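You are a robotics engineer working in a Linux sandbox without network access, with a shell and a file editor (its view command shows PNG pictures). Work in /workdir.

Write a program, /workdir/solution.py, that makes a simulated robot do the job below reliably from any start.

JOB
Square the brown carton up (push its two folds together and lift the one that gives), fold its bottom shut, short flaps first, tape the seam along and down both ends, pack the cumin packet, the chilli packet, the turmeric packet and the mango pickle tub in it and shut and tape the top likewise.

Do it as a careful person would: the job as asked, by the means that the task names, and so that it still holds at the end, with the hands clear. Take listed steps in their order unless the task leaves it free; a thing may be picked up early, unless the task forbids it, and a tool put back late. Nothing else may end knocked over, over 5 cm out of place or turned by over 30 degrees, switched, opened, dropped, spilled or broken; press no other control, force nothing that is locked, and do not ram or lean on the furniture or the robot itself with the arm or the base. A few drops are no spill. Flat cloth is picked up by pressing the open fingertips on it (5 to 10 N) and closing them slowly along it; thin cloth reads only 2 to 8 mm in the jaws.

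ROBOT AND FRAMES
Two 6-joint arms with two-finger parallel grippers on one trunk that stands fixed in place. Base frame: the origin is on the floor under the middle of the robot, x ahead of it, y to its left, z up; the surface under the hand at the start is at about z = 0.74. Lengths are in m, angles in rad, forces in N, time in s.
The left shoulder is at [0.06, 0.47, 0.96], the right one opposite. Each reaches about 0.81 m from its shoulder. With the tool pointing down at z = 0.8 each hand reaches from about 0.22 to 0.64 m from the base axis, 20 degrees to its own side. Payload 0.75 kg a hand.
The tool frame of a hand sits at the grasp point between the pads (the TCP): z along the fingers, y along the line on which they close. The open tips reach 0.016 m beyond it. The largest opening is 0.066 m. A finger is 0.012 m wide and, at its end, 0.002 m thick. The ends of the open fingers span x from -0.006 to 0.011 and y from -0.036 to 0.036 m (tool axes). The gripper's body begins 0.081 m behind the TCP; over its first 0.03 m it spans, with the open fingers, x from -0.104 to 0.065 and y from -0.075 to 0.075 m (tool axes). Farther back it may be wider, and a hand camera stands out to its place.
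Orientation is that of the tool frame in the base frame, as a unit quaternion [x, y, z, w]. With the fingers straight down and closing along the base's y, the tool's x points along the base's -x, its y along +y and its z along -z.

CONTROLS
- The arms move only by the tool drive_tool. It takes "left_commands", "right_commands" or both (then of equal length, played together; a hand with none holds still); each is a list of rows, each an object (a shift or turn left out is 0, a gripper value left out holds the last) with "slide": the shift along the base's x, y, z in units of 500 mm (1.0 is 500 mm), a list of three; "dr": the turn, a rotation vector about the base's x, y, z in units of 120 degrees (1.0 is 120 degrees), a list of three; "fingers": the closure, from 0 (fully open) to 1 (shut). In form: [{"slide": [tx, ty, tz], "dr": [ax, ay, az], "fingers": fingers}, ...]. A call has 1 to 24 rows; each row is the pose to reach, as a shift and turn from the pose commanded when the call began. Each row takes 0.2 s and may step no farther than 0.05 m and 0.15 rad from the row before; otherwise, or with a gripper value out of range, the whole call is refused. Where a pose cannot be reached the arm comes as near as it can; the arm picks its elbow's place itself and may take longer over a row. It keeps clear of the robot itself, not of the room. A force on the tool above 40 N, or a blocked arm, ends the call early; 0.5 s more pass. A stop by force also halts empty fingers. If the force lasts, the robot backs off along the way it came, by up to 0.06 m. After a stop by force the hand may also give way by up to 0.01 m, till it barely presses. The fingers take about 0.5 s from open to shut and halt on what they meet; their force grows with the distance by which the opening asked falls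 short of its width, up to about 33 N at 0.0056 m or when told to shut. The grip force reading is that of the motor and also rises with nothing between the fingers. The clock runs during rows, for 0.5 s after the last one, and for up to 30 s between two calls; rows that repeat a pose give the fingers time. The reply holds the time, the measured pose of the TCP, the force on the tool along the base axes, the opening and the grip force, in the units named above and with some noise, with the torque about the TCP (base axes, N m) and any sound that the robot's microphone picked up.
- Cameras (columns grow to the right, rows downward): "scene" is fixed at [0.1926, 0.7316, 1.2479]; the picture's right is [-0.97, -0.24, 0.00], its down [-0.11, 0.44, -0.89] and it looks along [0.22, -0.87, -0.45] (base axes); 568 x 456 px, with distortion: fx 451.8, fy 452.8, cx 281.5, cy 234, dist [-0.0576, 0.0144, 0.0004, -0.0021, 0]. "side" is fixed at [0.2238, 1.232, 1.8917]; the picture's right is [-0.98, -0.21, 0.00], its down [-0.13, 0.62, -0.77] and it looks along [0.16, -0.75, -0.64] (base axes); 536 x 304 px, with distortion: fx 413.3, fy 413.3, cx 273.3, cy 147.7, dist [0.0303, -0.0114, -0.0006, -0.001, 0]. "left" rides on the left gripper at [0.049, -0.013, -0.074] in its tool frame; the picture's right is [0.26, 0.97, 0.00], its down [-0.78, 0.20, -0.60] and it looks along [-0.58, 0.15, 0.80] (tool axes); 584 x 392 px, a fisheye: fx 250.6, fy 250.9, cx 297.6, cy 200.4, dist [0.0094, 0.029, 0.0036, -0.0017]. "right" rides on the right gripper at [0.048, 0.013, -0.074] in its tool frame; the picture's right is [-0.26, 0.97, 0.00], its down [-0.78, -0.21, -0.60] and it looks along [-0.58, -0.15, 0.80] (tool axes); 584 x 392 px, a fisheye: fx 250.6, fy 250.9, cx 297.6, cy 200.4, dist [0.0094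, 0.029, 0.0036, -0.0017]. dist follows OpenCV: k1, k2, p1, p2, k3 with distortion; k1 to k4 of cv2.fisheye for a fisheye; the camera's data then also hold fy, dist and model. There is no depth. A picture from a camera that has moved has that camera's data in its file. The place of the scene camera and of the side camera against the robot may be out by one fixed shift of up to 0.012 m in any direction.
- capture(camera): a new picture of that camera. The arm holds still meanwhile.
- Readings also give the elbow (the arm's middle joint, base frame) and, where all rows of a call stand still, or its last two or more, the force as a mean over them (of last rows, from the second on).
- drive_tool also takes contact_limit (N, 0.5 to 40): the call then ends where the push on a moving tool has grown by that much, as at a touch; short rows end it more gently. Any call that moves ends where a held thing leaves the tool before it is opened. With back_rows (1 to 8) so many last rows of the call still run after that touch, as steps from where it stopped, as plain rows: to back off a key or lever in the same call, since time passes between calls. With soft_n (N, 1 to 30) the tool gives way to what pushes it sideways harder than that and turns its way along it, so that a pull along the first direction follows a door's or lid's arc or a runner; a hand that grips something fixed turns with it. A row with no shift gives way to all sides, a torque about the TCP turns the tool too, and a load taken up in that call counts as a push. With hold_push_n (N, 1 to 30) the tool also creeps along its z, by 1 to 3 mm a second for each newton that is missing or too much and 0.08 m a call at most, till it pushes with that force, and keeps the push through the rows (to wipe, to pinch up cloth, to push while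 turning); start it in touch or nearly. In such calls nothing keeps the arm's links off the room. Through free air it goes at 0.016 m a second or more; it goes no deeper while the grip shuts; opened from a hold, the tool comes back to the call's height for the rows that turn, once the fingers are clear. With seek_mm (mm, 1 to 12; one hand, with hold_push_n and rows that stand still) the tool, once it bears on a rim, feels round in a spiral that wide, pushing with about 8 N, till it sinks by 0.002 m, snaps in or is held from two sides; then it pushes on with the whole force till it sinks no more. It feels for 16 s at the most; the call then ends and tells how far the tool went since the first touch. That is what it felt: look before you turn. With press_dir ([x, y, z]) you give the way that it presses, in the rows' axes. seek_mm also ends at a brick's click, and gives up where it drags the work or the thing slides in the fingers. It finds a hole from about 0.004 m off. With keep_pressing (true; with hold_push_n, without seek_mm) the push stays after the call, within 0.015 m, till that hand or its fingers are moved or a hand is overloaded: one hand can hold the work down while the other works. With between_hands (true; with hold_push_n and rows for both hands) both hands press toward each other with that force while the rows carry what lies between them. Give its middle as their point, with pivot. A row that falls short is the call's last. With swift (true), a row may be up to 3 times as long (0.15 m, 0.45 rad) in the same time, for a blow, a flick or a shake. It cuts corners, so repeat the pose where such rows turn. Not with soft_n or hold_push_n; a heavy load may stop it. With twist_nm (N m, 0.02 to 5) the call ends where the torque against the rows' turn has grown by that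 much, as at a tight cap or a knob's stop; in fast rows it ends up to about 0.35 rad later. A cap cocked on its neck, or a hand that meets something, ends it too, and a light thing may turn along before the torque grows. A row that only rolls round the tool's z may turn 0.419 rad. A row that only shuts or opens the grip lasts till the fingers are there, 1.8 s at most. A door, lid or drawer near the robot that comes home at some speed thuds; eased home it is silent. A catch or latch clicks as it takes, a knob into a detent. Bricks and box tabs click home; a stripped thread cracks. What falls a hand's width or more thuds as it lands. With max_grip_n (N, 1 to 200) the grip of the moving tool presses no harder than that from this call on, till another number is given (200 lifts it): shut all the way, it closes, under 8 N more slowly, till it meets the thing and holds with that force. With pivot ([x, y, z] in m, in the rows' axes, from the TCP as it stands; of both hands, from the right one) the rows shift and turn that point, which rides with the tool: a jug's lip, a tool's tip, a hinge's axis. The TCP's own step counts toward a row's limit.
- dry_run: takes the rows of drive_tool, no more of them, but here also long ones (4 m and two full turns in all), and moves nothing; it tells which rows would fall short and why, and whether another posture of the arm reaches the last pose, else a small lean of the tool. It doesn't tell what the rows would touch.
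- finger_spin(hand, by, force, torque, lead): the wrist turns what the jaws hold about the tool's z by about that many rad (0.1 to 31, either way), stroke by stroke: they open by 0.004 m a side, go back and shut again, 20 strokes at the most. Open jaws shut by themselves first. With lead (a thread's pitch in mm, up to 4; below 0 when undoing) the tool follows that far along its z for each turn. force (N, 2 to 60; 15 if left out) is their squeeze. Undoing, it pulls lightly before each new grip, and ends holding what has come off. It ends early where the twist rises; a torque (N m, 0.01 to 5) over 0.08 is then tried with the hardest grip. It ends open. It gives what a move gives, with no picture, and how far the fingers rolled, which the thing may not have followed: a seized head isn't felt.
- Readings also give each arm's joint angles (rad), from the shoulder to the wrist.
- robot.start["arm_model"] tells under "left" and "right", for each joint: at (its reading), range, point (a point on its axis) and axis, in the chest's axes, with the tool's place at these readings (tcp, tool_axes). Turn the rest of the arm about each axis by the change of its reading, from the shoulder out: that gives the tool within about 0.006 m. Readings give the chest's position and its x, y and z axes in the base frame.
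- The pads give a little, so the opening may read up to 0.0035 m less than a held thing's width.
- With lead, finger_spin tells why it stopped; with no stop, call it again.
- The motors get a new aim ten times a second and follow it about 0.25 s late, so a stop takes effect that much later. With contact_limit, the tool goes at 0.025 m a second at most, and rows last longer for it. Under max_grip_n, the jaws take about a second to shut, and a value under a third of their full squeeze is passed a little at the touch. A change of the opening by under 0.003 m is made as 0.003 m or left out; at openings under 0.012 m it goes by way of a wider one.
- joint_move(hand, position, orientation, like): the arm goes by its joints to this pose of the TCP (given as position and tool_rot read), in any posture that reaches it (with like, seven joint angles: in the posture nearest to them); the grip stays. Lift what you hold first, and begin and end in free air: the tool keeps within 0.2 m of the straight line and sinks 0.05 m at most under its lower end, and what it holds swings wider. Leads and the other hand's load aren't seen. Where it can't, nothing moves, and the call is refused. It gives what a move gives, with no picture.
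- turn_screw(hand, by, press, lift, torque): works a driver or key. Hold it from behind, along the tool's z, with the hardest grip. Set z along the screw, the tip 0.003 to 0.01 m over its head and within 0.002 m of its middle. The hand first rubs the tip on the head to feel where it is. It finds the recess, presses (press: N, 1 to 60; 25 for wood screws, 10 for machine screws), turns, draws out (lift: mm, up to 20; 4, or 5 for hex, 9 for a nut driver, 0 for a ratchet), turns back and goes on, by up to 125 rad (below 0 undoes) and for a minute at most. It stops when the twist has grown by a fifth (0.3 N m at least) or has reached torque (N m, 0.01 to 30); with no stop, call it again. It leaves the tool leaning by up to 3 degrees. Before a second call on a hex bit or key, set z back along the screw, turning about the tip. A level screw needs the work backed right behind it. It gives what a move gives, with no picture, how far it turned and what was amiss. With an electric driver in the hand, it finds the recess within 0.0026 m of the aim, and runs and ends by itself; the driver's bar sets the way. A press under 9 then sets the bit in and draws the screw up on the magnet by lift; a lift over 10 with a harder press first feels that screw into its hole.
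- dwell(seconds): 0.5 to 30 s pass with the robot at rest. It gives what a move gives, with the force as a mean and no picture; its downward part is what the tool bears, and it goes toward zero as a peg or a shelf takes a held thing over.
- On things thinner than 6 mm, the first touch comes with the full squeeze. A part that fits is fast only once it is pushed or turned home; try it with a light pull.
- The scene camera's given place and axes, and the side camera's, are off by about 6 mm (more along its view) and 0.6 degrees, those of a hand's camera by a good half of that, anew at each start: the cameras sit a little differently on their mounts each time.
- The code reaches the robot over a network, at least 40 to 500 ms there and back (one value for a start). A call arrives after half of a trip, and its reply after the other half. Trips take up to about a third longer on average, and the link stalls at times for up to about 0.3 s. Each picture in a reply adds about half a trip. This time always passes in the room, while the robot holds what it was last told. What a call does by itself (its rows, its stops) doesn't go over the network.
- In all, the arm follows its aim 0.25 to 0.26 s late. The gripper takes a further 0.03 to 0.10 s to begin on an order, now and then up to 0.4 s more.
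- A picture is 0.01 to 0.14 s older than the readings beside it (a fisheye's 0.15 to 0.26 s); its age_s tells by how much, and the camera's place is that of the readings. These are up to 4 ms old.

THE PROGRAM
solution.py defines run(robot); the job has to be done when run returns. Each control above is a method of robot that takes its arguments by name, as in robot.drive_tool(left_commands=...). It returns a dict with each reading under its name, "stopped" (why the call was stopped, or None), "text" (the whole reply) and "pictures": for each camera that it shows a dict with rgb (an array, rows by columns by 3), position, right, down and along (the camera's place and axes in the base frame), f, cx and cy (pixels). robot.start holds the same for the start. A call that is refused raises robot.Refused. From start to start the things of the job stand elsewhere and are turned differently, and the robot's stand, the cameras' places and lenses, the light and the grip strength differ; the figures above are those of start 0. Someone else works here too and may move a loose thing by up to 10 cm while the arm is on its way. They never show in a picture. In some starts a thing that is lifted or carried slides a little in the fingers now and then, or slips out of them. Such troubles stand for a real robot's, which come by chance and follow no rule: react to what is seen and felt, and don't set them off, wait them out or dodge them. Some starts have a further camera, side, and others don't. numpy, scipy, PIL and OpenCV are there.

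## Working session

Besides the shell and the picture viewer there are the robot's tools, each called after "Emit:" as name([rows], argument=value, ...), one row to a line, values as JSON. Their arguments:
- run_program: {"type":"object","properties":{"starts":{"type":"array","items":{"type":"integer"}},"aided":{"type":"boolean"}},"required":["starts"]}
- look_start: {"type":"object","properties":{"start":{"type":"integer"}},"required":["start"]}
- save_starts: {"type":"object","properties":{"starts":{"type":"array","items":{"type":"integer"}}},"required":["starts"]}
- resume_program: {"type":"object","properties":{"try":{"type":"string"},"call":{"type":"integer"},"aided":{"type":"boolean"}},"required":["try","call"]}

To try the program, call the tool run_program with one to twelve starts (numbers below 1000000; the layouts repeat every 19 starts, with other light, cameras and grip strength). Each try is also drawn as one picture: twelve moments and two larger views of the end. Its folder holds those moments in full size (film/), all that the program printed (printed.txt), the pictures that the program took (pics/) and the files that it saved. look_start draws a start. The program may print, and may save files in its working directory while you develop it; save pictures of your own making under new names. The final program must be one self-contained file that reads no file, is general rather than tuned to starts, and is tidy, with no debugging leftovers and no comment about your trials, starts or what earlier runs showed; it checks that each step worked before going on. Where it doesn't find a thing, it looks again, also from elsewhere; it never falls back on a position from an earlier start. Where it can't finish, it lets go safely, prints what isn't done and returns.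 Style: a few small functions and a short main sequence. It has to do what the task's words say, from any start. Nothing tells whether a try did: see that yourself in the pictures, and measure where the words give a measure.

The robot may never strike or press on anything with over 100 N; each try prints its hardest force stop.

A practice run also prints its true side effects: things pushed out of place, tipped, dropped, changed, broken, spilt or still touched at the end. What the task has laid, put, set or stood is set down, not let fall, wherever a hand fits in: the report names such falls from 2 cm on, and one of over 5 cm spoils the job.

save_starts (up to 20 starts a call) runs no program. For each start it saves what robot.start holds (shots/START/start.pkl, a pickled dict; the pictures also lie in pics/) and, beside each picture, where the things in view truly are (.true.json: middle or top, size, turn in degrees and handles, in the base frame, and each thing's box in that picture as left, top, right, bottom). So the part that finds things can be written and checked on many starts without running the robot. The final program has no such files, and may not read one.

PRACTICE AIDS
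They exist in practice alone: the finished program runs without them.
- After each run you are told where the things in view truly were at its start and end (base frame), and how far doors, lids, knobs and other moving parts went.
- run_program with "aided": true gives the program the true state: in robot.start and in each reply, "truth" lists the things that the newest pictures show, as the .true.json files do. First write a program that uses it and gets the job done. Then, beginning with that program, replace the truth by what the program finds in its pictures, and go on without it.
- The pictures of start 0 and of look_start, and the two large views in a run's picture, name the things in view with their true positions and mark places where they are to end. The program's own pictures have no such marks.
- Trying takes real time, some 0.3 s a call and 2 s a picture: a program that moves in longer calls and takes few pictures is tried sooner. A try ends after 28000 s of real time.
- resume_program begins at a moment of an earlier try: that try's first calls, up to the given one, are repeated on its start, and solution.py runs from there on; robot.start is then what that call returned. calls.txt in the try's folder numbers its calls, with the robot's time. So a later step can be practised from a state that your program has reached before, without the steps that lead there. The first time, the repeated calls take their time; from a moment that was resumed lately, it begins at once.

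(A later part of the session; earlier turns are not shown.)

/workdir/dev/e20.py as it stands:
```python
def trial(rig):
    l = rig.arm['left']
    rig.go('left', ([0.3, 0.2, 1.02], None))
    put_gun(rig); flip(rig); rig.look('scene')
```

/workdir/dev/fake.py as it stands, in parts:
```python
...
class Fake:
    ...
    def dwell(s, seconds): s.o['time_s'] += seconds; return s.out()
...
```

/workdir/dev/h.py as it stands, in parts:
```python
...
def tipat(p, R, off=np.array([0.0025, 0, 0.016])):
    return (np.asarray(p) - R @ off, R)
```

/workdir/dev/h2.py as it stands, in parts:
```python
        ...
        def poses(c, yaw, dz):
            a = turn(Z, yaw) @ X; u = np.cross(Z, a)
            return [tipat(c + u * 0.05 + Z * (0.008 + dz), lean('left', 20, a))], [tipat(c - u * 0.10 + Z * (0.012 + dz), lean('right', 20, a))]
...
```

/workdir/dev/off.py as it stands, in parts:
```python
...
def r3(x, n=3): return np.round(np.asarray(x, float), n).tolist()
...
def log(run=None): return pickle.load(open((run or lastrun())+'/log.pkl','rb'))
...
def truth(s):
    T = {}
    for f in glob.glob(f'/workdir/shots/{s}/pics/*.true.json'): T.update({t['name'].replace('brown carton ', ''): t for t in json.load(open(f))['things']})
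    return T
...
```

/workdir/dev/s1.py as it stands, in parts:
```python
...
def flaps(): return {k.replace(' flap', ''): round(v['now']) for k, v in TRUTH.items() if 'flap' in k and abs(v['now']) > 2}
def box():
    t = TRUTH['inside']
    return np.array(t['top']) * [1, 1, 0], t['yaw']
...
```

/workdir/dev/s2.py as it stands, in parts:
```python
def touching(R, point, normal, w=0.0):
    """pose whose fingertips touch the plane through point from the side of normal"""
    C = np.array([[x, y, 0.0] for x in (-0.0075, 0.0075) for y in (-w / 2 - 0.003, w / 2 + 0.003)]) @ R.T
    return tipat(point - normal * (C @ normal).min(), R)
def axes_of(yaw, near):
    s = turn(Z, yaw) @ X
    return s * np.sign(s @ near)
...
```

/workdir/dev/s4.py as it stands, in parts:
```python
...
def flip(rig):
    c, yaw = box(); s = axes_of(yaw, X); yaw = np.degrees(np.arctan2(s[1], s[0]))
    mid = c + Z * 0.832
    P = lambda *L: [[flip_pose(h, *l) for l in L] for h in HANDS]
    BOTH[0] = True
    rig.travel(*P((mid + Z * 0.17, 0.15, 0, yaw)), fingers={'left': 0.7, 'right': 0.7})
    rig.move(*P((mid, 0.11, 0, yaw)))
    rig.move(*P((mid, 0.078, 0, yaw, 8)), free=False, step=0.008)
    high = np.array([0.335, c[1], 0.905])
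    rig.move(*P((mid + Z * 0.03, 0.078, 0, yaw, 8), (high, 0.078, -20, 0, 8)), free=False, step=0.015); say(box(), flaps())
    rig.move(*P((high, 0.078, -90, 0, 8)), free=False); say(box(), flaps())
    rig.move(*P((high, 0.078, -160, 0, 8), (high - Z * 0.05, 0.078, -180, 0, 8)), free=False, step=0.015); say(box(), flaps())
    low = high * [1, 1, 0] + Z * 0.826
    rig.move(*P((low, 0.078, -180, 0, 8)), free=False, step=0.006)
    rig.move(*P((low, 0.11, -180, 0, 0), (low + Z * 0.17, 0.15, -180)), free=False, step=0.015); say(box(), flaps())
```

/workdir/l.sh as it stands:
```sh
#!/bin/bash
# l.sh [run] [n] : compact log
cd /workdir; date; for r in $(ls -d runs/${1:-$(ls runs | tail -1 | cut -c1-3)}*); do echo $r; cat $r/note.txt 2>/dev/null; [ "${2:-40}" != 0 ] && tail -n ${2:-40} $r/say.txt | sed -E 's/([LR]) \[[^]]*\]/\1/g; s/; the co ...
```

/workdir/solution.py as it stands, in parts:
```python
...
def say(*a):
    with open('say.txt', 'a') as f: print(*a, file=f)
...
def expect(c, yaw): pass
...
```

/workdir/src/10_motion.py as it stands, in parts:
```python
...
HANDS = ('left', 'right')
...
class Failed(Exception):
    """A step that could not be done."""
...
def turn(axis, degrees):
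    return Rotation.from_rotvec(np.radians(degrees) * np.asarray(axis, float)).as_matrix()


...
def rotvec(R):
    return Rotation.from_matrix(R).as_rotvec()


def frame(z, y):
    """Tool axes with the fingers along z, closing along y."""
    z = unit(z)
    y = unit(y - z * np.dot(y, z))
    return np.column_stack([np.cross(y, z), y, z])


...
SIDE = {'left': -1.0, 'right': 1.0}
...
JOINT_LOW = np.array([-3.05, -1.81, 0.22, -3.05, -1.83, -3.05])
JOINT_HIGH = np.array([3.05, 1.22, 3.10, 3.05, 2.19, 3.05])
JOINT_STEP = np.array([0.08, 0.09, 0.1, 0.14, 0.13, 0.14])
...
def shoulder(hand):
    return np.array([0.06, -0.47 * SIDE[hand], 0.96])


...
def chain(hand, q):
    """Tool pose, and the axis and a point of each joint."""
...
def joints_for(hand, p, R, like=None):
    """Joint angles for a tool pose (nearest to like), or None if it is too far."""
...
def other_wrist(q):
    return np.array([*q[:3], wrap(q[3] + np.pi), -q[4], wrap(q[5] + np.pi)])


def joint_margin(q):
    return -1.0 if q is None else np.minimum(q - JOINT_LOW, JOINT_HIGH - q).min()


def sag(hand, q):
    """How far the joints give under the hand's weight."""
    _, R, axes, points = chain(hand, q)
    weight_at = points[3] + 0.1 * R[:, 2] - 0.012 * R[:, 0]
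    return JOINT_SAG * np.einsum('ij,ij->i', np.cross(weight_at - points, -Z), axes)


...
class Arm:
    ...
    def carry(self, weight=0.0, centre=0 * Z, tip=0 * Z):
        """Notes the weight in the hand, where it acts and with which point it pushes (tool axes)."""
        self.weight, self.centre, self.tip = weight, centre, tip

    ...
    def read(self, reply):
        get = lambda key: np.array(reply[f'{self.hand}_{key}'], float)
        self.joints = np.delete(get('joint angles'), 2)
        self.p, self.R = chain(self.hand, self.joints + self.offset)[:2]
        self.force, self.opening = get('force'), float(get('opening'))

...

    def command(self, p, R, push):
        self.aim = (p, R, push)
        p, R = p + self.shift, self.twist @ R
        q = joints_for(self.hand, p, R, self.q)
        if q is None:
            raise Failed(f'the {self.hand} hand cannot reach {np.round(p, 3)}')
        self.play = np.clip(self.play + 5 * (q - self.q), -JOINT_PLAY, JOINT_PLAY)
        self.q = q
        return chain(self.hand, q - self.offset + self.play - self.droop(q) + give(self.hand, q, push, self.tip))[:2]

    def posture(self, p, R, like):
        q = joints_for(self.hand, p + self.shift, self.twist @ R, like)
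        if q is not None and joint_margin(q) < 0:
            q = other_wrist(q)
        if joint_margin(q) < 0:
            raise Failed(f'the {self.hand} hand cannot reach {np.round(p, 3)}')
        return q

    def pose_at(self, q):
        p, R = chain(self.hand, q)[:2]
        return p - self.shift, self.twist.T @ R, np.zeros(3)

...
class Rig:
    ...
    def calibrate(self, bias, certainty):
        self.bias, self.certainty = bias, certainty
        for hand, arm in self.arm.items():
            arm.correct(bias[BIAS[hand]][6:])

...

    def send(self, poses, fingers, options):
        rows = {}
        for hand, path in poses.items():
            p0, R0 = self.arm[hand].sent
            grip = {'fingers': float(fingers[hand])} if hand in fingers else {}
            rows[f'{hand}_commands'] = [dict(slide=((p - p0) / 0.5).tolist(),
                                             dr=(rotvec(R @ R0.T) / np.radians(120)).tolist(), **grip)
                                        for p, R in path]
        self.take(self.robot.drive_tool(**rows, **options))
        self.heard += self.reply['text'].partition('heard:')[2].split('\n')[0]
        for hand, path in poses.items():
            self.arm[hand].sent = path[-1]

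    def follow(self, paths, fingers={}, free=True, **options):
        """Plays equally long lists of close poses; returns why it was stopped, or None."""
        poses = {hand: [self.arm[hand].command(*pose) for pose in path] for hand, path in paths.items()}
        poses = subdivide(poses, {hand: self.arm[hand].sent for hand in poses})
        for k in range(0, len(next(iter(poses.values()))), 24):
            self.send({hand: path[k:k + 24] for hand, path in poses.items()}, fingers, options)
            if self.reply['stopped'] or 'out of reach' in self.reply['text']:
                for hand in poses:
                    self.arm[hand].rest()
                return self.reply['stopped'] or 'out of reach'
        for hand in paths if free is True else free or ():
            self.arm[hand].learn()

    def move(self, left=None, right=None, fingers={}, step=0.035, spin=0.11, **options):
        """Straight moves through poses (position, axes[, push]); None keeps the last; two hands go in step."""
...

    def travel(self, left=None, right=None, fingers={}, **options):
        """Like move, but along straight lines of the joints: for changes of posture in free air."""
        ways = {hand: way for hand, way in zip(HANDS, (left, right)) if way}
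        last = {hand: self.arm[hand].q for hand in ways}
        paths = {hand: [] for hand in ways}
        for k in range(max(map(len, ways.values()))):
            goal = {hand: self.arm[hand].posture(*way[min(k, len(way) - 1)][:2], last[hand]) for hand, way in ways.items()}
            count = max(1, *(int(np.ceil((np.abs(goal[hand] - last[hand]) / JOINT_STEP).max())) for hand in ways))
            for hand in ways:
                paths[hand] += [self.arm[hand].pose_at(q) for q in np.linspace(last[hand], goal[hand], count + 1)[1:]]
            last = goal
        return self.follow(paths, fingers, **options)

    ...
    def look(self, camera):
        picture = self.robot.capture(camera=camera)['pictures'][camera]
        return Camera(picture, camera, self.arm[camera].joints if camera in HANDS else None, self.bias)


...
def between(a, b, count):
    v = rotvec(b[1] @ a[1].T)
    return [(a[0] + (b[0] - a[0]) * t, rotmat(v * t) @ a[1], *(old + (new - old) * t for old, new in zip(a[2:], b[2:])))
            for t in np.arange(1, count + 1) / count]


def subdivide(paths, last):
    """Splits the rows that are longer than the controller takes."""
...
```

```bash
cd /workdir; python3 - <<'EOF'
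s=open('src/10_motion.py').read()
s=s.replace('''    def posture(self, p, R, like):
        q = joints_for(self.hand, p + self.shift, self.twist @ R, like)
        if q is not None and joint_margin(q) < 0:
''','''    def posture(self, p, R, like, bend=0):
        """Joint angles for a pose, the wrist bent to the side that bend's sign gives, or else as near to like as can be."""
        q = joints_for(self.hand, p + self.shift, self.twist @ R, like)
        if q is not None and (joint_margin(q) < 0 or q[4] * bend < 0):
''')
s=s.replace('def travel(self, left=None, right=None, fingers={}, **options):','def travel(self, left=None, right=None, fingers={}, bend=0, **options):')
s=s.replace("[:2], last[hand]) for hand, way in ways.items()}","[:2], last[hand], bend) for hand, way in ways.items()}")
open('src/10_motion.py','w').write(s)
s=open('dev/s4.py').read()
s=s.replace("0.15, 0, yaw)), fingers={'left': 0.7, 'right': 0.7})","0.15, 0, yaw)), fingers={'left': 0.7, 'right': 0.7}, bend=-1)")
open('dev/s4.py','w').write(s)
EOF
./mk.sh -r 040_start4 117 dev/h2.py dev/s1.py dev/s2.py dev/s3.py dev/s4.py dev/e20.py; python3 dev/fake.py 040_start4 117 v | tail -10
```

```text
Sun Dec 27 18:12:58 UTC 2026
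#123 237s r m0.78 d0.24 [0.7, -0.0, 2.2, -0.8, 0.6, -1.8] 
#125 245s l m0.55 d0.07 [0.5, 0.2, 2.2, -1.3, -1.3, 2.2] r m0.38 d0.14 [0.2, 0.1, 2.4, -1.4, -1.5, 2.2] 
#126 247s l m0.41 d0.12 [0.6, 0.8, 2.1, -1.0, -1.4, 1.7] r m0.33 d0.13 [0.4, 0.8, 2.3, -1.1, -1.5, 1.6] [l 9 body/table] <<<
#127 249s l m0.39 d0.02 [0.7, 0.8, 2.0, -1.0, -1.4, 1.8] r m0.36 d0.03 [0.5, 0.8, 2.2, -1.1, -1.4, 1.6] [l 10 body/table] [r 9 body/table] <<<
#128 251s l m0.44 d0.06 [0.7, 0.6, 2.1, -1.0, -1.3, 1.6] r m0.40 d0.05 [0.4, 0.5, 2.2, -1.1, -1.4, 1.5] 
#129 254s l m0.56 d0.10 [0.7, 0.6, 2.1, -1.0, -1.3, 0.4] r m0.48 d0.10 [0.4, 0.5, 2.2, -1.1, -1.4, 0.3] 
#130 258s l m0.46 d0.11 [0.7, 0.8, 2.0, -1.0, -1.3, -1.3] r m0.42 d0.12 [0.4, 0.7, 2.2, -1.1, -1.4, -1.4] 
#131 259s l m0.37 d0.02 [0.7, 0.9, 2.0, -1.0, -1.4, -1.4] r m0.39 d0.02 [0.4, 0.8, 2.2, -1.1, -1.4, -1.5] [l 4 body/table] [r 3 body/table] <<<
#132 263s l m0.37 d0.05 [0.5, 0.2, 2.3, -1.2, -1.3, -1.0] r m0.36 d0.05 [0.2, 0.2, 2.4, -1.4, -1.4, -1.0] [l 4 body/table] [r 3 body/table] <<<
end 263.0
```

```bash
cd /workdir; sed -i 's/mid = c + Z \* 0.832/mid = c + Z * 0.831/; s/Z \* 0.826/Z * 0.827/' dev/s4.py; ./mk.sh -r 040_start4 117 dev/h2.py dev/s1.py dev/s2.py dev/s3.py dev/s4.py dev/e20.py
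```

```text
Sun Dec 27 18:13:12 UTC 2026
```

Emit:
resume_program(try="040_start4", call=117, aided=true)

```text
start 4: the program ran to its end; ended at 266 s after 16 calls; force stops 2, the hardest at 40 N; side effects: none; picture: runs/041_start4/film.png
truly, at the start (base frame, m): brown carton middle [0.324, 0.039, 0.742], turned -80.0 degrees; cumin packet middle [0.566, 0.149, 0.758], turned -139.0 degrees; brown carton inside top [0.28, 0.032, 0.818], turned -80.0 degrees; chilli packet middle [0.566, 0.027, 0.758], turned -84.0 degrees; turmeric packet middle [0.535, -0.048, 0.758], turned -87.0 degrees; mango pickle tub middle [0.61, -0.126, 0.774], turned 177.0 degrees; brown carton back wall middle [0.349, -0.108, 0.751], turned to 178.0 degrees (shut 90.0, open 0.0); brown carton back bottom flap middle [0.261, -0.123, 0.751], turned to 0.0 degrees (shut 90.0, open 0.0); brown carton back top flap middle [0.437, -0.093, 0.751], turned to 0.0 degrees (shut 90.0, open 0.0); brown carton front bottom flap middle [0.236, 0.024, 0.742], turned to 0.0 degrees (shut 90.0, open 0.0); brown carton left wall middle [0.319, 0.069, 0.748], turned to 2.0 degrees (shut 90.0, open 0.0); brown carton left bottom flap middle [0.235, 0.055, 0.748], turned to 0.0 degrees (shut 90.0, open 0.0); brown carton front top flap middle [0.411, 0.054, 0.742], turned to 0.0 degrees (shut 90.0, open 0.0); blue tape gun middle [0.453, -0.262, 0.769], turned -3.0 degrees; brown carton left top flap middle [0.402, 0.083, 0.748], turned to 0.0 degrees (shut 90.0, open 0.0)
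truly, at the end (base frame, m): brown carton middle [0.334, -0.113, 0.792], turned 178.0 degrees; cumin packet middle [0.566, 0.149, 0.758], turned -139.0 degrees; brown carton inside top [0.336, -0.036, 0.748], turned 178.0 degrees; chilli packet middle [0.566, 0.027, 0.758], turned -84.0 degrees; turmeric packet middle [0.535, -0.048, 0.758], turned -87.0 degrees; mango pickle tub middle [0.61, -0.126, 0.774], turned 177.0 degrees; brown carton back top flap middle [0.333, 0.04, 0.881], turned to 1.2 degrees (shut 90.0, open 0.0); brown carton front top flap middle [0.334, -0.112, 0.881], turned to 0.4 degrees (shut 90.0, open 0.0); brown carton right top flap middle [0.226, -0.032, 0.877], turned to -0.0 degrees (shut 90.0, open 0.0); brown carton back wall middle [0.333, 0.041, 0.792], turned to 92.6 degrees (shut 90.0, open 0.0); brown carton left top flap middle [0.44, -0.039, 0.877], turned to 0.0 degrees (shut 90.0, open 0.0); brown carton right wall middle [0.226, -0.032, 0.792], turned to 87.4 degrees (shut 90.0, open 0.0); blue tape gun middle [0.468, -0.26, 0.769], turned 1.0 degrees; brown carton back bottom flap middle [0.331, 0.003, 0.742], turned to 90.1 degrees (shut 90.0, open 0.0); brown carton left wall middle [0.44, -0.039, 0.792], turned to 87.4 degrees (shut 90.0, open 0.0); brown carton front bottom flap middle [0.335, -0.074, 0.742], turned to 90.2 degrees (shut 90.0, open 0.0)
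truly, parts that move: brown carton back wall turns from 90 (shut) to 0 (open) degrees: 178 at the start, 92.6 to 178 on the way, 92.6 at the end; brown carton back bottom flap turns from 90 (shut) to 0 (open) degrees: 0 at the start, 0 to 90.3 on the way, 90.1 at the end; brown carton back top flap turns from 90 (shut) to 0 (open) degrees: 0 at the start, -1 to 1.3 on the way, 1.2 at the end; brown carton front bottom flap turns from 90 (shut) to 0 (open) degrees: 0 at the start, 0 to 90.3 on the way, 90.2 at the end; brown carton left wall turns from 90 (shut) to 0 (open) degrees: 2 at the start, 2 to 87.4 on the way, 87.4 at the end; brown carton left bottom flap turns from 90 (shut) to 0 (open) degrees: 0 at the start, 0 to 90 on the way, 89.9 at the end; brown carton front top flap turns from 90 (shut) to 0 (open) degrees: 0 at the start, 0 to 0.4 on the way, 0.4 at the end; brown carton left top flap turns from 90 (shut) to 0 (open) degrees: 0 at the start, 0 to 0 on the way, 0 at the end
```

```bash
cd /workdir; ./l.sh "" 30
```

```text
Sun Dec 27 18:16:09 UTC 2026
runs/041_start4
#118 225s L e[0,-2,1] 0d F[4,-6,1] o0 C [0.321, -0.117, 0.866] -1 90   
#119 229s R e[1,-0,-4] 0d F[13,5,-6] o22 C [0.321, -0.117, 0.866] -1 90   
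#120 231s R e[1,2,9] 1d F[8,4,1] o22 C [0.321, -0.117, 0.866] -1 90   
   gun [0.44, -0.263, 0.871] -3.0 50 [[0.379, -0.277, 0.942]] {}
#121 234s R e[-1,-2,1] 0d F[1,-1,5] o22 C [0.321, -0.117, 0.866] -1 90   
   gun [0.451, -0.269, 0.769] -5.0 0 [[0.357, -0.279, 0.769]] {}
#122 235s R e[-1,-1,1] 0d F[3,1,4] o66 C [0.321, -0.117, 0.866] -1 90   
#123 237s R e[-0,0,5] 1d F[0,0,-6] o66 C [0.321, -0.117, 0.866] -1 90   
   gun [0.452, -0.269, 0.769] -4.0 0 [[0.357, -0.279, 0.769]] {}
#125 247s L e[-4,1,-3] 1d F[-0,-2,2] o20 R e[-2,2,-0] 0d F[1,1,4] o20 C [0.321, -0.117, 0.866] -1 90   
#126 249s L e[-1,-1,3] 0d F[4,-2,-8] o20 R e[8,0,25] 4d F[2,1,-2] o20 C [0.321, -0.117, 0.866] -1 90  stopped in row 5 (right hand): the force on the tool passed its limit at 40 N (the readings are from after the stop) 
#127 251s L e[-5,-4,9] 1d F[-6,12,8] o20 R e[8,-0,23] 4d F[-7,-16,32] o20 C [0.322, -0.118, 0.867] 0 90   
#128 253s L e[-4,-1,3] 1d F[4,0,-10] o20 R e[-3,1,4] 0d F[-2,-7,-5] o20 C [0.321, -0.117, 0.921] -4 85   
(array([ 0.31 , -0.044,  0.   ]), -4.0) {'back bottom': 90, 'left bottom': 90, 'right bottom': 90, 'front bottom': 90, 'front top': 3}
#129 256s L e[0,-1,6] 1d F[7,2,-8] o20 R e[-7,2,3] 0d F[4,-4,-5] o20 C [0.313, -0.116, 0.905] -78 85   
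(array([ 0.266, -0.041,  0.   ]), -78.0) {'back bottom': 90, 'left bottom': 90, 'right bottom': 90, 'front bottom': 90, 'front top': 3}
#130 260s L e[2,-1,11] 1d F[-5,13,8] o20 R e[-9,3,0] 1d F[-6,-11,6] o20 C [0.328, -0.116, 0.844] 180 92   
(array([ 0.266, -0.041,  0.   ]), -78.0) {'back bottom': 90, 'left bottom': 90, 'right bottom': 90, 'front bottom': 90, 'front top': 3}
#131 262s L e[7,3,12] 1d F[3,-2,-7] o20 R e[-3,4,29] 4d F[4,2,-4] o20 C [0.334, -0.115, 0.845] -180 102  stopped in row 5 (right hand): the force on the tool passed its limit at 40 N (the readings are from after the stop
#132 266s L e[-1,-0,7] 1d F[5,-4,-6] o20 R e[-1,-2,4] 1d F[-1,1,-7] o20 C [0.334, -0.113, 0.792] 178 90   
(array([ 0.266, -0.041,  0.   ]), -78.0) {'back bottom': 90, 'left bottom': 90, 'right bottom': 90, 'front bottom': 90, 'front top': 3}
```

```bash
cd /workdir; cat > tmp/g.py <<'EOF'
exec(open('/workdir/dev/off.py').read())
def best(p, yaw, most=45):
    out=[]
    for h in HANDS:
        for sg in (1,-1):
            a=turn(Z,yaw)@Y*sg
            for L in range(20,most+1,5):
                for rho in range(-25,26,5):
                    for psi in (0,):
                        aa=turn(Z,psi)@a
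                        R=turn(aa,rho)@frame(aa*np.sin(np.radians(L))-Z*np.cos(np.radians(L)),np.cross(Z,aa))
                        tip=p*[1,1,0]+Z*0.758
                        w=tip-0.216*R[:,2]-shoulder(h)
                        if np.linalg.norm(w)<0.597: out.append((abs(rho)*3+abs(L-25)+abs(psi)*3,h[0],L,rho,psi))
    return min(out) if out else None
for s in range(19):
    T=truth(s); line=f'{s}'
    for k in ('cumin packet','chilli packet','turmeric packet'):
        if k not in T: line+=' ?'; continue
        t=T[k]; line+=f" | {t['centre'][:2]} {best(np.array(t['centre']),t['yaw'])}"
    t=T.get('mango pickle tub'); line+=f" tub {t and t['centre'][:2]}"
    print(line)
EOF
python3 tmp/g.py
```

```text
0 | [0.507, 0.164] (0, 'l', 25, 0, 0) | [0.576, 0.049] (10, 'l', 35, 0, 0) | [0.562, -0.057] (0, 'r', 25, 0, 0) tub [0.591, -0.137]
1 | [0.585, 0.12] (0, 'l', 25, 0, 0) | [0.585, 0.037] (10, 'l', 35, 0, 0) | [0.585, -0.047] (10, 'r', 35, 0, 0) tub [0.578, -0.144]
2 | [0.584, 0.186] (0, 'l', 25, 0, 0) | [0.585, 0.087] (0, 'l', 25, 0, 0) | [0.568, 0.004] (10, 'l', 35, 0, 0) tub [0.563, -0.098]
3 | [0.609, 0.124] (10, 'l', 35, 0, 0) | [0.612, 0.04] (20, 'l', 45, 0, 0) | [0.612, -0.037] (15, 'r', 40, 0, 0) tub [0.64, -0.13]
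4 | [0.566, 0.149] (0, 'l', 25, 0, 0) | [0.566, 0.027] (10, 'l', 35, 0, 0) | [0.535, -0.048] (0, 'r', 25, 0, 0) tub [0.61, -0.126]
5 | [0.599, 0.144] (0, 'l', 25, 0, 0) | [0.58, 0.055] (5, 'l', 30, 0, 0) | [0.586, -0.029] (15, 'l', 40, 0, 0) tub [0.603, -0.152]
6 | [0.656, 0.211] (0, 'l', 25, 0, 0) | [0.622, 0.136] (0, 'l', 25, 0, 0) | [0.589, 0.006] (35, 'l', 45, 5, 0) tub [0.582, 0.294]
7 | [0.66, 0.272] (30, 'l', 25, 10, 0) | [0.571, 0.189] (0, 'l', 25, 0, 0) | [0.636, 0.065] (55, 'l', 35, -15, 0) tub [0.633, -0.111]
8 | [0.585, 0.07] (0, 'l', 25, 0, 0) | [0.585, -0.013] (20, 'r', 45, 0, 0) | [0.585, -0.097] (0, 'r', 25, 0, 0) tub [0.654, -0.184]
9 | [0.652, 0.127] (0, 'l', 25, 0, 0) | [0.534, 0.051] (0, 'l', 25, 0, 0) | [0.632, -0.064] (50, 'r', 45, 10, 0) tub [0.654, -0.153]
10 | [0.521, 0.132] (0, 'l', 25, 0, 0) | [0.576, 0.023] (10, 'l', 35, 0, 0) | [0.603, -0.073] (0, 'r', 25, 0, 0) tub [0.62, -0.196]
11 | [0.626, 0.131] (5, 'l', 30, 0, 0) | [0.585, 0.037] (10, 'l', 35, 0, 0) | [0.564, -0.051] (0, 'r', 25, 0, 0) tub [0.626, -0.159]
12 | [0.631, 0.127] (45, 'l', 25, -15, 0) | [0.585, 0.037] (10, 'l', 35, 0, 0) | [0.624, -0.052] (75, 'r', 25, 25, 0) tub [0.59, -0.147]
13 | [0.608, 0.201] (0, 'l', 25, 0, 0) | [0.585, 0.087] (0, 'l', 25, 0, 0) | [0.554, -0.008] (10, 'l', 35, 0, 0) tub [0.586, -0.104]
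14 | [0.624, 0.151] (15, 'l', 25, -5, 0) | [0.619, 0.048] (45, 'l', 40, -10, 0) | [0.607, -0.045] (10, 'r', 35, 0, 0) tub [0.623, -0.122]
15 | [0.559, 0.14] (0, 'l', 25, 0, 0) | [0.585, 0.037] (10, 'l', 35, 0, 0) | [0.606, -0.046] (15, 'r', 40, 0, 0) tub [0.642, -0.193]
16 | [0.644, 0.117] (0, 'l', 25, 0, 0) | [0.585, 0.037] (10, 'l', 35, 0, 0) | [0.606, -0.037] (10, 'r', 35, 0, 0) tub [0.651, -0.18]
17 | [0.606, 0.12] (30, 'l', 25, 10, 0) | [0.585, 0.037] (10, 'l', 35, 0, 0) | [0.585, -0.047] (10, 'r', 35, 0, 0) tub [0.641, -0.127]
18 | [0.578, 0.107] (30, 'l', 25, 10, 0) | [0.585, -0.013] (20, 'r', 45, 0, 0) | [0.555, -0.17] (0, 'r', 25, 0, 0) tub [0.634, -0.178]
```

```bash
cd /workdir; python3 - <<'EOF'
exec(open('/workdir/dev/off.py').read())
L=log('runs/041_start4'); m=pickle.loads([e for e in L if 'memo' in e][-1]['memo']); print(m.keys()); print(r3(m['bias'][0],4))
L=log('runs/022_start4'); e=[e for e in L if 'state' in e and e['n']<=50][-1]; print(e['n'], e['state']['left'].keys()); print({k:(v.get('centre') or v.get('top'),v.get('yaw'),v.get('now')) for k,v in e['TRUTH'].items()})
EOF
cat dev/e16.py | head -20
```

```text
dict_keys(['hinge', 'stop', 'B', 'bias', 'gun', 'in'])
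[0.0035, 0.0006, 0.001, 0.0045, -0.0079, -0.0003, -0.0046, -0.0048, 0.0044, 0.0475, -0.0306, 0.0172, 0.0014, 0.0018, -0.0016, -0.0016, -0.008, 0.0004, 0.0205, -0.002, 0.0142, -0.0186, -0.0606, 0.0473, 0.0, 0.0, 0.0, 0.0, 0.0, 0.0, 0.0, 0.0, 0.0, 0.0, 0.0, 0.0]
49 dict_keys(['hand', 'p', 'R', 'joints', 'force', 'opening', 'play', 'shift', 'twist', 'aim', 'q', 'sent'])
{'brown carton': ([0.261, 0.087, 0.866], -97.0, None), 'cumin packet': ([0.566, 0.149, 0.758], -139.0, None), 'inside': ([0.337, 0.077, 0.911], -97.0, None), 'chilli packet': ([0.566, 0.027, 0.758], -84.0, None), 'turmeric packet': ([0.535, -0.048, 0.758], -87.0, None), 'mango pickle tub': ([0.61, -0.126, 0.774], 177.0, None), 'back wall': ([0.415, 0.085, 0.866], None, 83.3), 'back bottom flap': ([0.415, 0.085, 0.955], None, 0.0), 'back top flap': ([0.415, 0.085, 0.778], None, -0.4), 'front bottom flap': ([0.261, 0.087, 0.955], None, 0.2), 'left wall': ([0.352, 0.192, 0.866], None, 96.7), 'left bottom flap': ([0.352, 0.192, 0.951], None, 0.0), 'front top flap': ([0.262, 0.087, 0.778], None, 1.5), 'blue tape gun': ([0.453, -0.262, 0.769], -3.0, None), 'left top flap': ([0.352, 0.192, 0.782], None, 0.0), 'carton leaflet': ([0.78, -0.093, 0.873], -98.0, None), 'duster': ([0.433, -0.534, 0.76], None, None)}
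def trial(rig):
    take_gun(rig); gunline()
    c, yaw = box()
    IN = frame([np.sin(np.radians(43)), 0, -np.cos(np.radians(43))], -Y); V = gunframe(-Z, -Y)
    rig.travel(None, [(c + [0.145, 0, 0.875] + V @ (GRIP - ROLLER), V @ IN)]); gunline()
    for _ in range(2):
        o, G = gun_in_hand(rig); say(r3(o), r3(G, 2)); R = V @ G.T
        rig.go('right', (c + [0.135, 0, 0.865] - R @ o, R)); say(r3(roller(rig)[0]), r3(roller(rig)[1], 2))
    rig.look('scene'); rig.look('left'); rig.look('right')
```

```bash
cd /workdir; python3 - <<'EOF'
s=open('src/10_motion.py').read()
s=s.replace('''    def send(self, poses, fingers, options):
        rows = {}
        for hand, path in poses.items():
            p0, R0 = self.arm[hand].sent
            grip = {'fingers': float(fingers[hand])} if hand in fingers else {}
            rows[f'{hand}_commands'] = [dict(slide=((p - p0) / 0.5).tolist(),
                                             dr=(rotvec(R @ R0.T) / np.radians(120)).tolist(), **grip)
                                        for p, R in path]
''','''    def send(self, poses, fingers, options):
        rows = {}
        for hand, path in poses.items():
            p0, R0 = self.arm[hand].sent
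            rows[f'{hand}_commands'] = [dict(slide=((p - p0) / 0.5).tolist(), dr=(rotvec(R @ R0.T) / np.radians(120)).tolist())
                                        for p, R in path]
            if hand in fingers:
                closures = np.atleast_1d(fingers[hand])
                for row, closure in zip(rows[f'{hand}_commands'], np.linspace(closures[0], closures[-1], len(path))):
                    row['fingers'] = float(closure)
''')
open('src/10_motion.py','w').write(s)
EOF
cat > dev/s5.py <<'EOF'
B4 = np.r_[0.0035, 0.0006, 0.001, 0.0045, -0.0079, -0.0003, -0.0046, -0.0048, 0.0044, 0.0475, -0.0306, 0.0172, 0.0014, 0.0018, -0.0016, -0.0016, -0.008, 0.0004, 0.0205, -0.002, 0.0142, -0.0186, -0.0606, 0.0473, np.zeros(12)]
def fix_state(rig):
    for a in rig.arm.values():
        if not hasattr(a, 'weight'): a.carry()
    rig.calibrate(B4, rig.certainty)
def straddle(hand, s, t, inner, roll, width, normal=Z, L=np.radians(50)):
    """inner fingertip touching the plane through inner; the outer finger lies toward -t, rolled up"""
    out = -SIDE[hand] * s
    f, up = -out * np.sin(L) - Z * np.cos(L), Z * np.sin(L) - out * np.cos(L)
    c = -t * np.cos(roll) + up * np.sin(roll)
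    R = frame(f, c * np.sign(np.cross(t, f) @ up))
    reach = 0.0085 * abs(R[:, 0] @ normal) + 0.002 * max(c @ normal, 0)
    return tipat(inner + normal * reach + c * width / 2, R)
def fold_ends(rig, rim, side=1):
    c, yaw = box(); s = axes_of(yaw, Y); t = np.cross(s, Z) * side; c = c + Z * rim
    def short(h, angle, off=0.0, radius=0.04, roll=np.radians(45), width=0.066):
        out, f = -SIDE[h] * s, np.radians(angle)
        along, normal = Z * np.cos(f) - out * np.sin(f), Z * np.sin(f) + out * np.cos(f)
        return straddle(h, s, t, c - Z * 0.004 + out * 0.107 - t * 0.038 + along * radius + normal * (0.002 + off), roll, width, normal)
    def long(h, angle, back=0):
        f = np.radians(angle); d = np.array([0.039 - 0.042 * np.sin(f) + 0.008 * np.cos(f), (0.042 * np.cos(f) + 0.003 + 0.003 * np.sin(f)) / np.sin(np.radians(50))])
        p, R = short(h, 97, roll=np.arctan2(d[1], d[0]), width=min(np.hypot(*d), 0.066))
        return (p - SIDE[h] * s * back, R), 1 - min(np.hypot(*d), 0.066) / 0.066
    go = lambda L, **k: rig.move(*[[short(h, *l) for l in L] for h in HANDS], **k)
    BOTH[0] = True
    rig.travel(*[[short(h, 0, 0.05, 0.09)] for h in HANDS], fingers={'left': 0, 'right': 0})
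    go([(0, 0.05), (0, 0.012)])
    go([(an,) for an in np.linspace(5, 97, 7)], free=False, step=0.012); say(flaps(), box())
    for a, b in ((0, 20), (20, 40), (40, 58)):
        rig.move(*[[long(h, an)[0] for an in np.linspace(a, b, 3)[1:]] for h in HANDS], fingers={h: (long(h, a + 5)[1], long(h, b)[1]) for h in HANDS}, free=False, step=0.008, spin=0.08); say(flaps(), box())
    rig.look('scene')
    rig.robot.dwell(seconds=2)
    rig.move(*[[long(h, 45, 0.005)[0]] for h in HANDS], fingers={h: long(h, 40)[1] for h in HANDS}, free=False, step=0.008); say(flaps(), box())
    rig.move(*[[(long(h, 45, 0.08)[0][0] + Z * 0.03, None)] for h in HANDS], free=False, step=0.02); say(flaps(), box())
def wall_pose(hand, middle, yaw, half, push=0):
    n = turn(Z, yaw) @ Y * SIDE[hand]
    return (*touching(frame(n * 0.5 - Z * 0.866, np.cross(Z, n)), middle - n * half, -n), n * push)
def shift(rig, rim, goal, start, end):
    """clamps the walls whose normal is nearest to Y turned by start; turns them to end"""
    c, yaw = box(); k = np.round((start - yaw) / 90); yaw += 90 * k; half = 0.109 if k % 2 else 0.079
    P = lambda *L: [[wall_pose(h, *l) for l in L] for h in HANDS]
    c, goal = c + Z * (rim - 0.035), goal + Z * (rim - 0.035)
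    rig.travel(*P((c + Z * 0.07, yaw, half + 0.06)), fingers={'left': 0, 'right': 0})
    rig.move(*P((c, yaw, half + 0.018)))
    rig.move(*P((c, yaw, half - 0.001, 8)), free=False, step=0.008)
    n = int(np.ceil(abs(end - yaw) / 12)) + 1
    rig.move(*P(*[(c + (goal - c) * u + Z * 0.008, yaw + (end - yaw) * u, half - 0.001, 8) for u in np.linspace(0, 1, n + 1)], (goal, end, half - 0.001, 8)), free=False, step=0.015)
    rig.move(*P((goal, end, half + 0.02), (goal + Z * 0.07, end, half + 0.07)), free=False, step=0.02)
    expect(goal * [1, 1, 0], end + 90 * k); say('shift', r3(goal), end, box(), flaps())
EOF
cat > dev/e21.py <<'EOF'
def trial(rig):
    fix_state(rig); l, r = rig.arm['left'], rig.arm['right']
    rig.move([(l.p + [0, 0.02, 0.1], None)], [(r.p + [0, -0.02, 0.1], None)])
    fold_ends(rig, 0.916)
    shift(rig, 0.916, np.array([0.33, 0.02, 0]), 0, -45)
    shift(rig, 0.916, np.array([0.325, -0.04, 0]), 45, 0)
    rig.look('scene')
EOF
./mk.sh -r 022_start4 50 dev/h2.py dev/s1.py dev/s2.py dev/s3.py dev/s4.py dev/s5.py dev/e21.py; python3 dev/fake.py 022_start4 50 v
```

```text
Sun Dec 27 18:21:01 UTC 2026
#51 78s l m0.66 d0.12 [0.0, 0.3, 2.3, 1.6, 1.5, -0.5] r m0.61 d0.11 [0.5, 0.4, 2.2, 2.0, 1.2, -0.5] 
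#52 82s l m0.68 d0.08 [0.3, -0.3, 2.2, 0.9, 1.2, -1.0] r m0.89 d0.14 [0.9, -0.2, 2.1, 0.9, 0.5, -0.4] 
#53 84s l m0.83 d0.08 [0.4, -0.1, 2.2, 1.0, 1.0, -1.1] r m0.96 d0.14 [1.0, 0.1, 2.0, 1.0, 0.5, -0.5] 
#54 86s l m0.86 d0.04 [0.6, 0.0, 2.2, 1.1, 0.8, -1.1] r m0.95 d0.05 [1.0, 0.3, 1.9, 1.1, 0.4, -0.5] 
^^^^^^^^^^^^^^^^^^
  File "/workdir/dev/fake.py", line 32, in f2
    for h, f in (a[0] if a else k.get('fingers', {})).items(): W[h] = 0.066 * (1 - f)
                                                                               ~~^~~
TypeError: unsupported operand type(s) for -: 'int' and 'tuple'

end 86.30000000000001
```

```bash
cd /workdir; sed -i "s/W\[h\] = 0.066 \* (1 - f)/W[h] = 0.066 * (1 - np.min(f))/" dev/fake.py; sed -i 's/, 0, -45)/, 0, 45)/; s/, 45, 0)/, -45, 0)/' dev/e21.py
./mk.sh -r 022_start4 50 dev/h2.py dev/s1.py dev/s2.py dev/s3.py dev/s4.py dev/s5.py dev/e21.py; python3 dev/fake.py 022_start4 50 v
```

```text
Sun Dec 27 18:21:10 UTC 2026
#51 78s l m0.66 d0.12 [0.0, 0.3, 2.3, 1.6, 1.5, -0.5] r m0.61 d0.11 [0.5, 0.4, 2.2, 2.0, 1.2, -0.5] 
#52 82s l m0.68 d0.08 [0.3, -0.3, 2.2, 0.9, 1.2, -1.0] r m0.89 d0.14 [0.9, -0.2, 2.1, 0.9, 0.5, -0.4] 
#53 84s l m0.83 d0.08 [0.4, -0.1, 2.2, 1.0, 1.0, -1.1] r m0.96 d0.14 [1.0, 0.1, 2.0, 1.0, 0.5, -0.5] 
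#54 86s l m0.86 d0.04 [0.6, 0.0, 2.2, 1.1, 0.8, -1.1] r m0.95 d0.05 [1.0, 0.3, 1.9, 1.1, 0.4, -0.5] 
#55 88s l m0.89 d0.08 [0.6, 0.0, 2.2, 1.1, 0.9, -0.8] r m0.94 d0.08 [1.0, 0.3, 1.8, 1.0, 0.4, -0.3] 
#56 89s l m0.92 d0.07 [0.6, 0.1, 2.2, 1.1, 0.9, -0.7] r m0.93 d0.06 [1.0, 0.3, 1.8, 1.1, 0.4, -0.1] 
#57 90s l m0.93 d0.06 [0.6, 0.1, 2.2, 1.1, 0.9, -0.6] r m0.92 d0.05 [1.0, 0.3, 1.8, 1.1, 0.4, -0.1] 
#60 93s l m0.92 d0.05 [0.6, 0.1, 2.2, 1.1, 0.9, -0.7] r m0.93 d0.04 [1.0, 0.3, 1.9, 1.1, 0.4, -0.1] 
#61 95s l m0.87 d0.05 [0.3, -0.1, 2.2, 1.0, 1.1, -0.7] r m0.99 d0.05 [0.9, 0.0, 2.1, 1.1, 0.5, -0.2] 
#62 98s l m0.90 d0.13 [0.4, -0.0, 2.0, 0.5, 1.1, -1.6] r m1.06 d0.10 [0.8, 0.1, 1.9, 0.4, 0.8, -0.9] 
#63 100s l m1.04 d0.08 [0.5, 0.2, 2.1, 0.6, 0.9, -1.7] r m0.93 d0.07 [0.9, 0.3, 1.8, 0.5, 0.7, -0.9] 
#64 101s l m1.05 d0.02 [0.5, 0.2, 2.0, 0.6, 0.9, -1.6] r m0.88 d0.02 [0.9, 0.3, 1.8, 0.5, 0.7, -0.9] 
#65 104s l m0.84 d0.28 [1.2, 0.1, 2.2, -0.4, 0.5, 0.7] r m0.44 d0.13 [0.7, 0.8, 1.0, 0.5, 1.5, -1.8] 
#66 106s l m0.82 d0.06 [1.3, -0.3, 2.3, -0.4, 0.7, 0.7] r m0.39 d0.08 [0.5, 0.8, 0.7, 0.5, 1.8, -1.8] 
#67 111s l m0.54 d0.13 [0.6, 0.6, 1.0, 0.5, 1.6, -1.9] r m0.44 d0.13 [1.3, -0.0, 2.0, -0.3, 0.7, 0.6] [LR 11 d405/d405] <<<
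#68 112s l m0.56 d0.08 [0.6, 0.7, 1.2, 0.5, 1.4, -1.9] r m1.02 d0.08 [1.2, 0.2, 2.0, -0.4, 0.6, 0.7] 
#69 114s l m0.56 d0.01 [0.7, 0.7, 1.2, 0.5, 1.4, -1.9] r m0.97 d0.02 [1.2, 0.3, 1.9, -0.4, 0.6, 0.7] 
#70 117s l m0.58 d0.12 [0.9, 0.3, 1.8, 0.5, 0.7, -1.1] r m0.98 d0.22 [0.7, 0.2, 2.0, 0.5, 0.7, -1.2] 
#71 119s l m0.90 d0.04 [0.8, 0.1, 1.9, 0.5, 0.9, -1.1] r m1.05 d0.05 [0.6, -0.0, 2.0, 0.5, 1.0, -1.2] 
end 118.79999999999997
```

```bash
cd /workdir; sed -i 's/frame(n \* 0.5 - Z \* 0.866/frame(n * 0.574 - Z * 0.819/; s/(c + Z \* 0.07, yaw, half + 0.06)/(c + Z * 0.13, yaw, half + 0.045)/; s/(goal + Z \* 0.07, end, half + 0.07)/(goal + Z * 0.13, end, half + 0.04)/' dev/s5.py
./mk.sh -r 022_start4 50 dev/h2.py dev/s1.py dev/s2.py dev/s3.py dev/s4.py dev/s5.py dev/e21.py; python3 dev/fake.py 022_start4 50
```

```text
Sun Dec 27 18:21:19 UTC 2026
#65 105s l m0.77 d0.42 [1.2, 0.0, 2.3, -0.7, 0.4, 0.9] r m0.42 d0.12 [0.6, 0.8, 1.0, 0.6, 1.5, -1.8] <<<
#67 111s l m0.38 d0.14 [0.6, 0.6, 0.9, 0.6, 1.8, -1.8] r m0.29 d0.13 [1.3, -0.1, 1.9, -0.3, 0.8, 0.6] [LR -4 d405/d405] <<<
#70 117s l m0.56 d0.11 [0.8, 0.3, 1.8, 0.7, 0.7, -1.2] r m1.00 d0.31 [0.7, 0.2, 2.0, 0.7, 0.7, -1.4] <<<
end 119.79999999999998
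```

```bash
cd /workdir; python3 - <<'EOF'
s=open('src/10_motion.py').read()
old=s[s.index("    def travel("):s.index("    def go(")]
new='''    def travel(self, left=None, right=None, fingers={}, bend=0, **options):
        """Like move, but the wrist's joints turn evenly: for changes of posture in free air."""
        ways = {hand: way for hand, way in zip(HANDS, (left, right)) if way}
        last = {hand: self.arm[hand].q for hand in ways}
        paths = {hand: [] for hand in ways}
        for k in range(max(map(len, ways.values()))):
            goal = {hand: self.arm[hand].posture(*way[min(k, len(way) - 1)][:2], last[hand], bend) for hand, way in ways.items()}
            count = max(1, *(int(np.ceil((np.abs(goal[hand] - last[hand]) / JOINT_STEP).max())) for hand in ways))
            for hand in ways:
                paths[hand] += [self.arm[hand].pose_at(q) for q in straightened(hand, last[hand], goal[hand], count)]
            last = goal
        return self.follow(paths, fingers, **options)

'''
s=s.replace(old,new)
s=s.replace('''def sag(hand, q):''','''def straightened(hand, a, b, count):
    """Postures from a to b in which the wrist's joints turn evenly and the tool keeps to a straight line."""
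    path = np.linspace(a, b, count + 1)[1:]
    for q, wanted in zip(path, np.linspace(chain(hand, a)[0], chain(hand, b)[0], count + 1)[1:]):
        for _ in range(6):
            p, _, axes, points = chain(hand, q)
            J = np.cross(axes[:3], p - points[:3])
            q[:3] += np.linalg.solve(J @ J.T + 0.002 * np.eye(3), J @ (wanted - p))
            q[:] = np.clip(q, JOINT_LOW + [0, 0, 0.2, 0, 0, 0], JOINT_HIGH)
    return path


def sag(hand, q):''')
old=s[s.index("        poses = {hand: [self.arm[hand].command"):s.index("        for k in range(0, len(next(iter(poses")]
new='''        poses = {hand: [] for hand in paths}
        for k in range(len(next(iter(paths.values())))):
            count = max(self.arm[hand].rows_to(*path[k][:2]) for hand, path in paths.items())
            for hand, path in paths.items():
                poses[hand] += [self.arm[hand].command(*pose) for pose in between(self.arm[hand].aim, path[k], count)]
        poses = subdivide(poses, {hand: self.arm[hand].sent for hand in poses})
'''
s=s.replace(old,new)
s=s.replace('''    def command(self, p, R, push):
        self.aim = (p, R, push)
        p, R = p + self.shift, self.twist @ R
        q = joints_for(self.hand, p, R, self.q)
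        if q is None:
            raise Failed(f'the {self.hand} hand cannot reach {np.round(p, 3)}')
''','''    def solve(self, p, R, like):
        q = joints_for(self.hand, p + self.shift, self.twist @ R, like)
        if q is None:
            raise Failed(f'the {self.hand} hand cannot reach {np.round(p, 3)}')
        return q

    def rows_to(self, p, R):
        """How many rows the joints need for a short step."""
        return int(np.clip(np.ceil((np.abs(self.solve(p, R, self.q) - self.q) / JOINT_STEP).max() / 1.5), 1, 8))

    def command(self, p, R, push):
        self.aim, q = (p, R, push), self.solve(p, R, self.q)
''')
s=s.replace('''        q = joints_for(self.hand, p + self.shift, self.twist @ R, like)
        if q is not None and (joint_margin(q) < 0 or q[4] * bend < 0):
            q = other_wrist(q)
        if joint_margin(q) < 0:
            raise Failed(f'the {self.hand} hand cannot reach {np.round(p, 3)}')
        return q
''','''        q = self.solve(p, R, like)
        return other_wrist(q) if joint_margin(q) < 0 or q[4] * bend < 0 else q
''')
open('src/10_motion.py','w').write(s)
EOF
./mk.sh -r 022_start4 50 dev/h2.py dev/s1.py dev/s2.py dev/s3.py dev/s4.py dev/s5.py dev/e21.py; python3 dev/fake.py 022_start4 50
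```

```text
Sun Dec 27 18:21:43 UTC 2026
end 122.8
```

Emit:
resume_program(try="022_start4", call=50, aided=true)

```text
start 4: the program ran to its end; ended at 127 s after 22 calls; force stops 0; side effects: none; picture: runs/042_start4/film.png
truly, at the start (base frame, m): brown carton middle [0.324, 0.039, 0.742], turned -80.0 degrees; cumin packet middle [0.566, 0.149, 0.758], turned -139.0 degrees; brown carton inside top [0.28, 0.032, 0.818], turned -80.0 degrees; chilli packet middle [0.566, 0.027, 0.758], turned -84.0 degrees; turmeric packet middle [0.535, -0.048, 0.758], turned -87.0 degrees; mango pickle tub middle [0.61, -0.126, 0.774], turned 177.0 degrees; brown carton back wall middle [0.349, -0.108, 0.751], turned to 178.0 degrees (shut 90.0, open 0.0); brown carton back bottom flap middle [0.261, -0.123, 0.751], turned to 0.0 degrees (shut 90.0, open 0.0); brown carton back top flap middle [0.437, -0.093, 0.751], turned to 0.0 degrees (shut 90.0, open 0.0); brown carton front bottom flap middle [0.236, 0.024, 0.742], turned to 0.0 degrees (shut 90.0, open 0.0); brown carton left wall middle [0.319, 0.069, 0.748], turned to 2.0 degrees (shut 90.0, open 0.0); brown carton left bottom flap middle [0.235, 0.055, 0.748], turned to 0.0 degrees (shut 90.0, open 0.0); brown carton front top flap middle [0.411, 0.054, 0.742], turned to 0.0 degrees (shut 90.0, open 0.0); blue tape gun middle [0.453, -0.262, 0.769], turned -3.0 degrees; brown carton left top flap middle [0.402, 0.083, 0.748], turned to 0.0 degrees (shut 90.0, open 0.0)
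truly, at the end (base frame, m): brown carton middle [0.327, -0.116, 0.866], turned 0.0 degrees; cumin packet middle [0.566, 0.149, 0.758], turned -139.0 degrees; brown carton inside top [0.328, -0.039, 0.911], turned 0.0 degrees; chilli packet middle [0.566, 0.027, 0.758], turned -84.0 degrees; turmeric packet middle [0.535, -0.048, 0.758], turned -87.0 degrees; mango pickle tub middle [0.61, -0.126, 0.774], turned 177.0 degrees; brown carton back bottom flap middle [0.33, 0.038, 0.955], turned to -0.5 degrees (shut 90.0, open 0.0); brown carton front bottom flap middle [0.327, -0.113, 0.955], turned to 4.1 degrees (shut 90.0, open 0.0); brown carton back wall middle [0.33, 0.038, 0.866], turned to 90.7 degrees (shut 90.0, open 0.0); brown carton left bottom flap middle [0.254, -0.039, 0.933], turned to 59.1 degrees (shut 90.0, open 0.0); brown carton right bottom flap middle [0.409, -0.039, 0.941], turned to 44.0 degrees (shut 90.0, open 0.0); brown carton left wall middle [0.221, -0.038, 0.866], turned to 89.3 degrees (shut 90.0, open 0.0); brown carton right wall middle [0.435, -0.039, 0.866], turned to 89.3 degrees (shut 90.0, open 0.0); brown carton front top flap middle [0.327, -0.116, 0.778], turned to -0.3 degrees (shut 90.0, open 0.0); brown carton back top flap middle [0.33, 0.038, 0.778], turned to 0.5 degrees (shut 90.0, open 0.0); brown carton left top flap middle [0.221, -0.038, 0.782], turned to -0.0 degrees (shut 90.0, open 0.0)
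truly, parts that move: brown carton back wall turns from 90 (shut) to 0 (open) degrees: 178 at the start, 45 to 178 on the way, 90.7 at the end; brown carton back bottom flap turns from 90 (shut) to 0 (open) degrees: 0 at the start, -0.5 to 0 on the way, -0.5 at the end; brown carton back top flap turns from 90 (shut) to 0 (open) degrees: 0 at the start, -0.4 to 3.7 on the way, 0.5 at the end; brown carton front bottom flap turns from 90 (shut) to 0 (open) degrees: 0 at the start, 0 to 19 on the way, 4.1 at the end; brown carton left wall turns from 90 (shut) to 0 (open) degrees: 2 at the start, 2 to 135 on the way, 89.3 at the end; brown carton left bottom flap turns from 90 (shut) to 0 (open) degrees: 0 at the start, 0 to 93.7 on the way, 59.1 at the end; brown carton front top flap turns from 90 (shut) to 0 (open) degrees: 0 at the start, -4 to 2.1 on the way, -0.3 at the end; brown carton left top flap turns from 90 (shut) to 0 (open) degrees: 0 at the start, 0 to 0 on the way, -0 at the end
```

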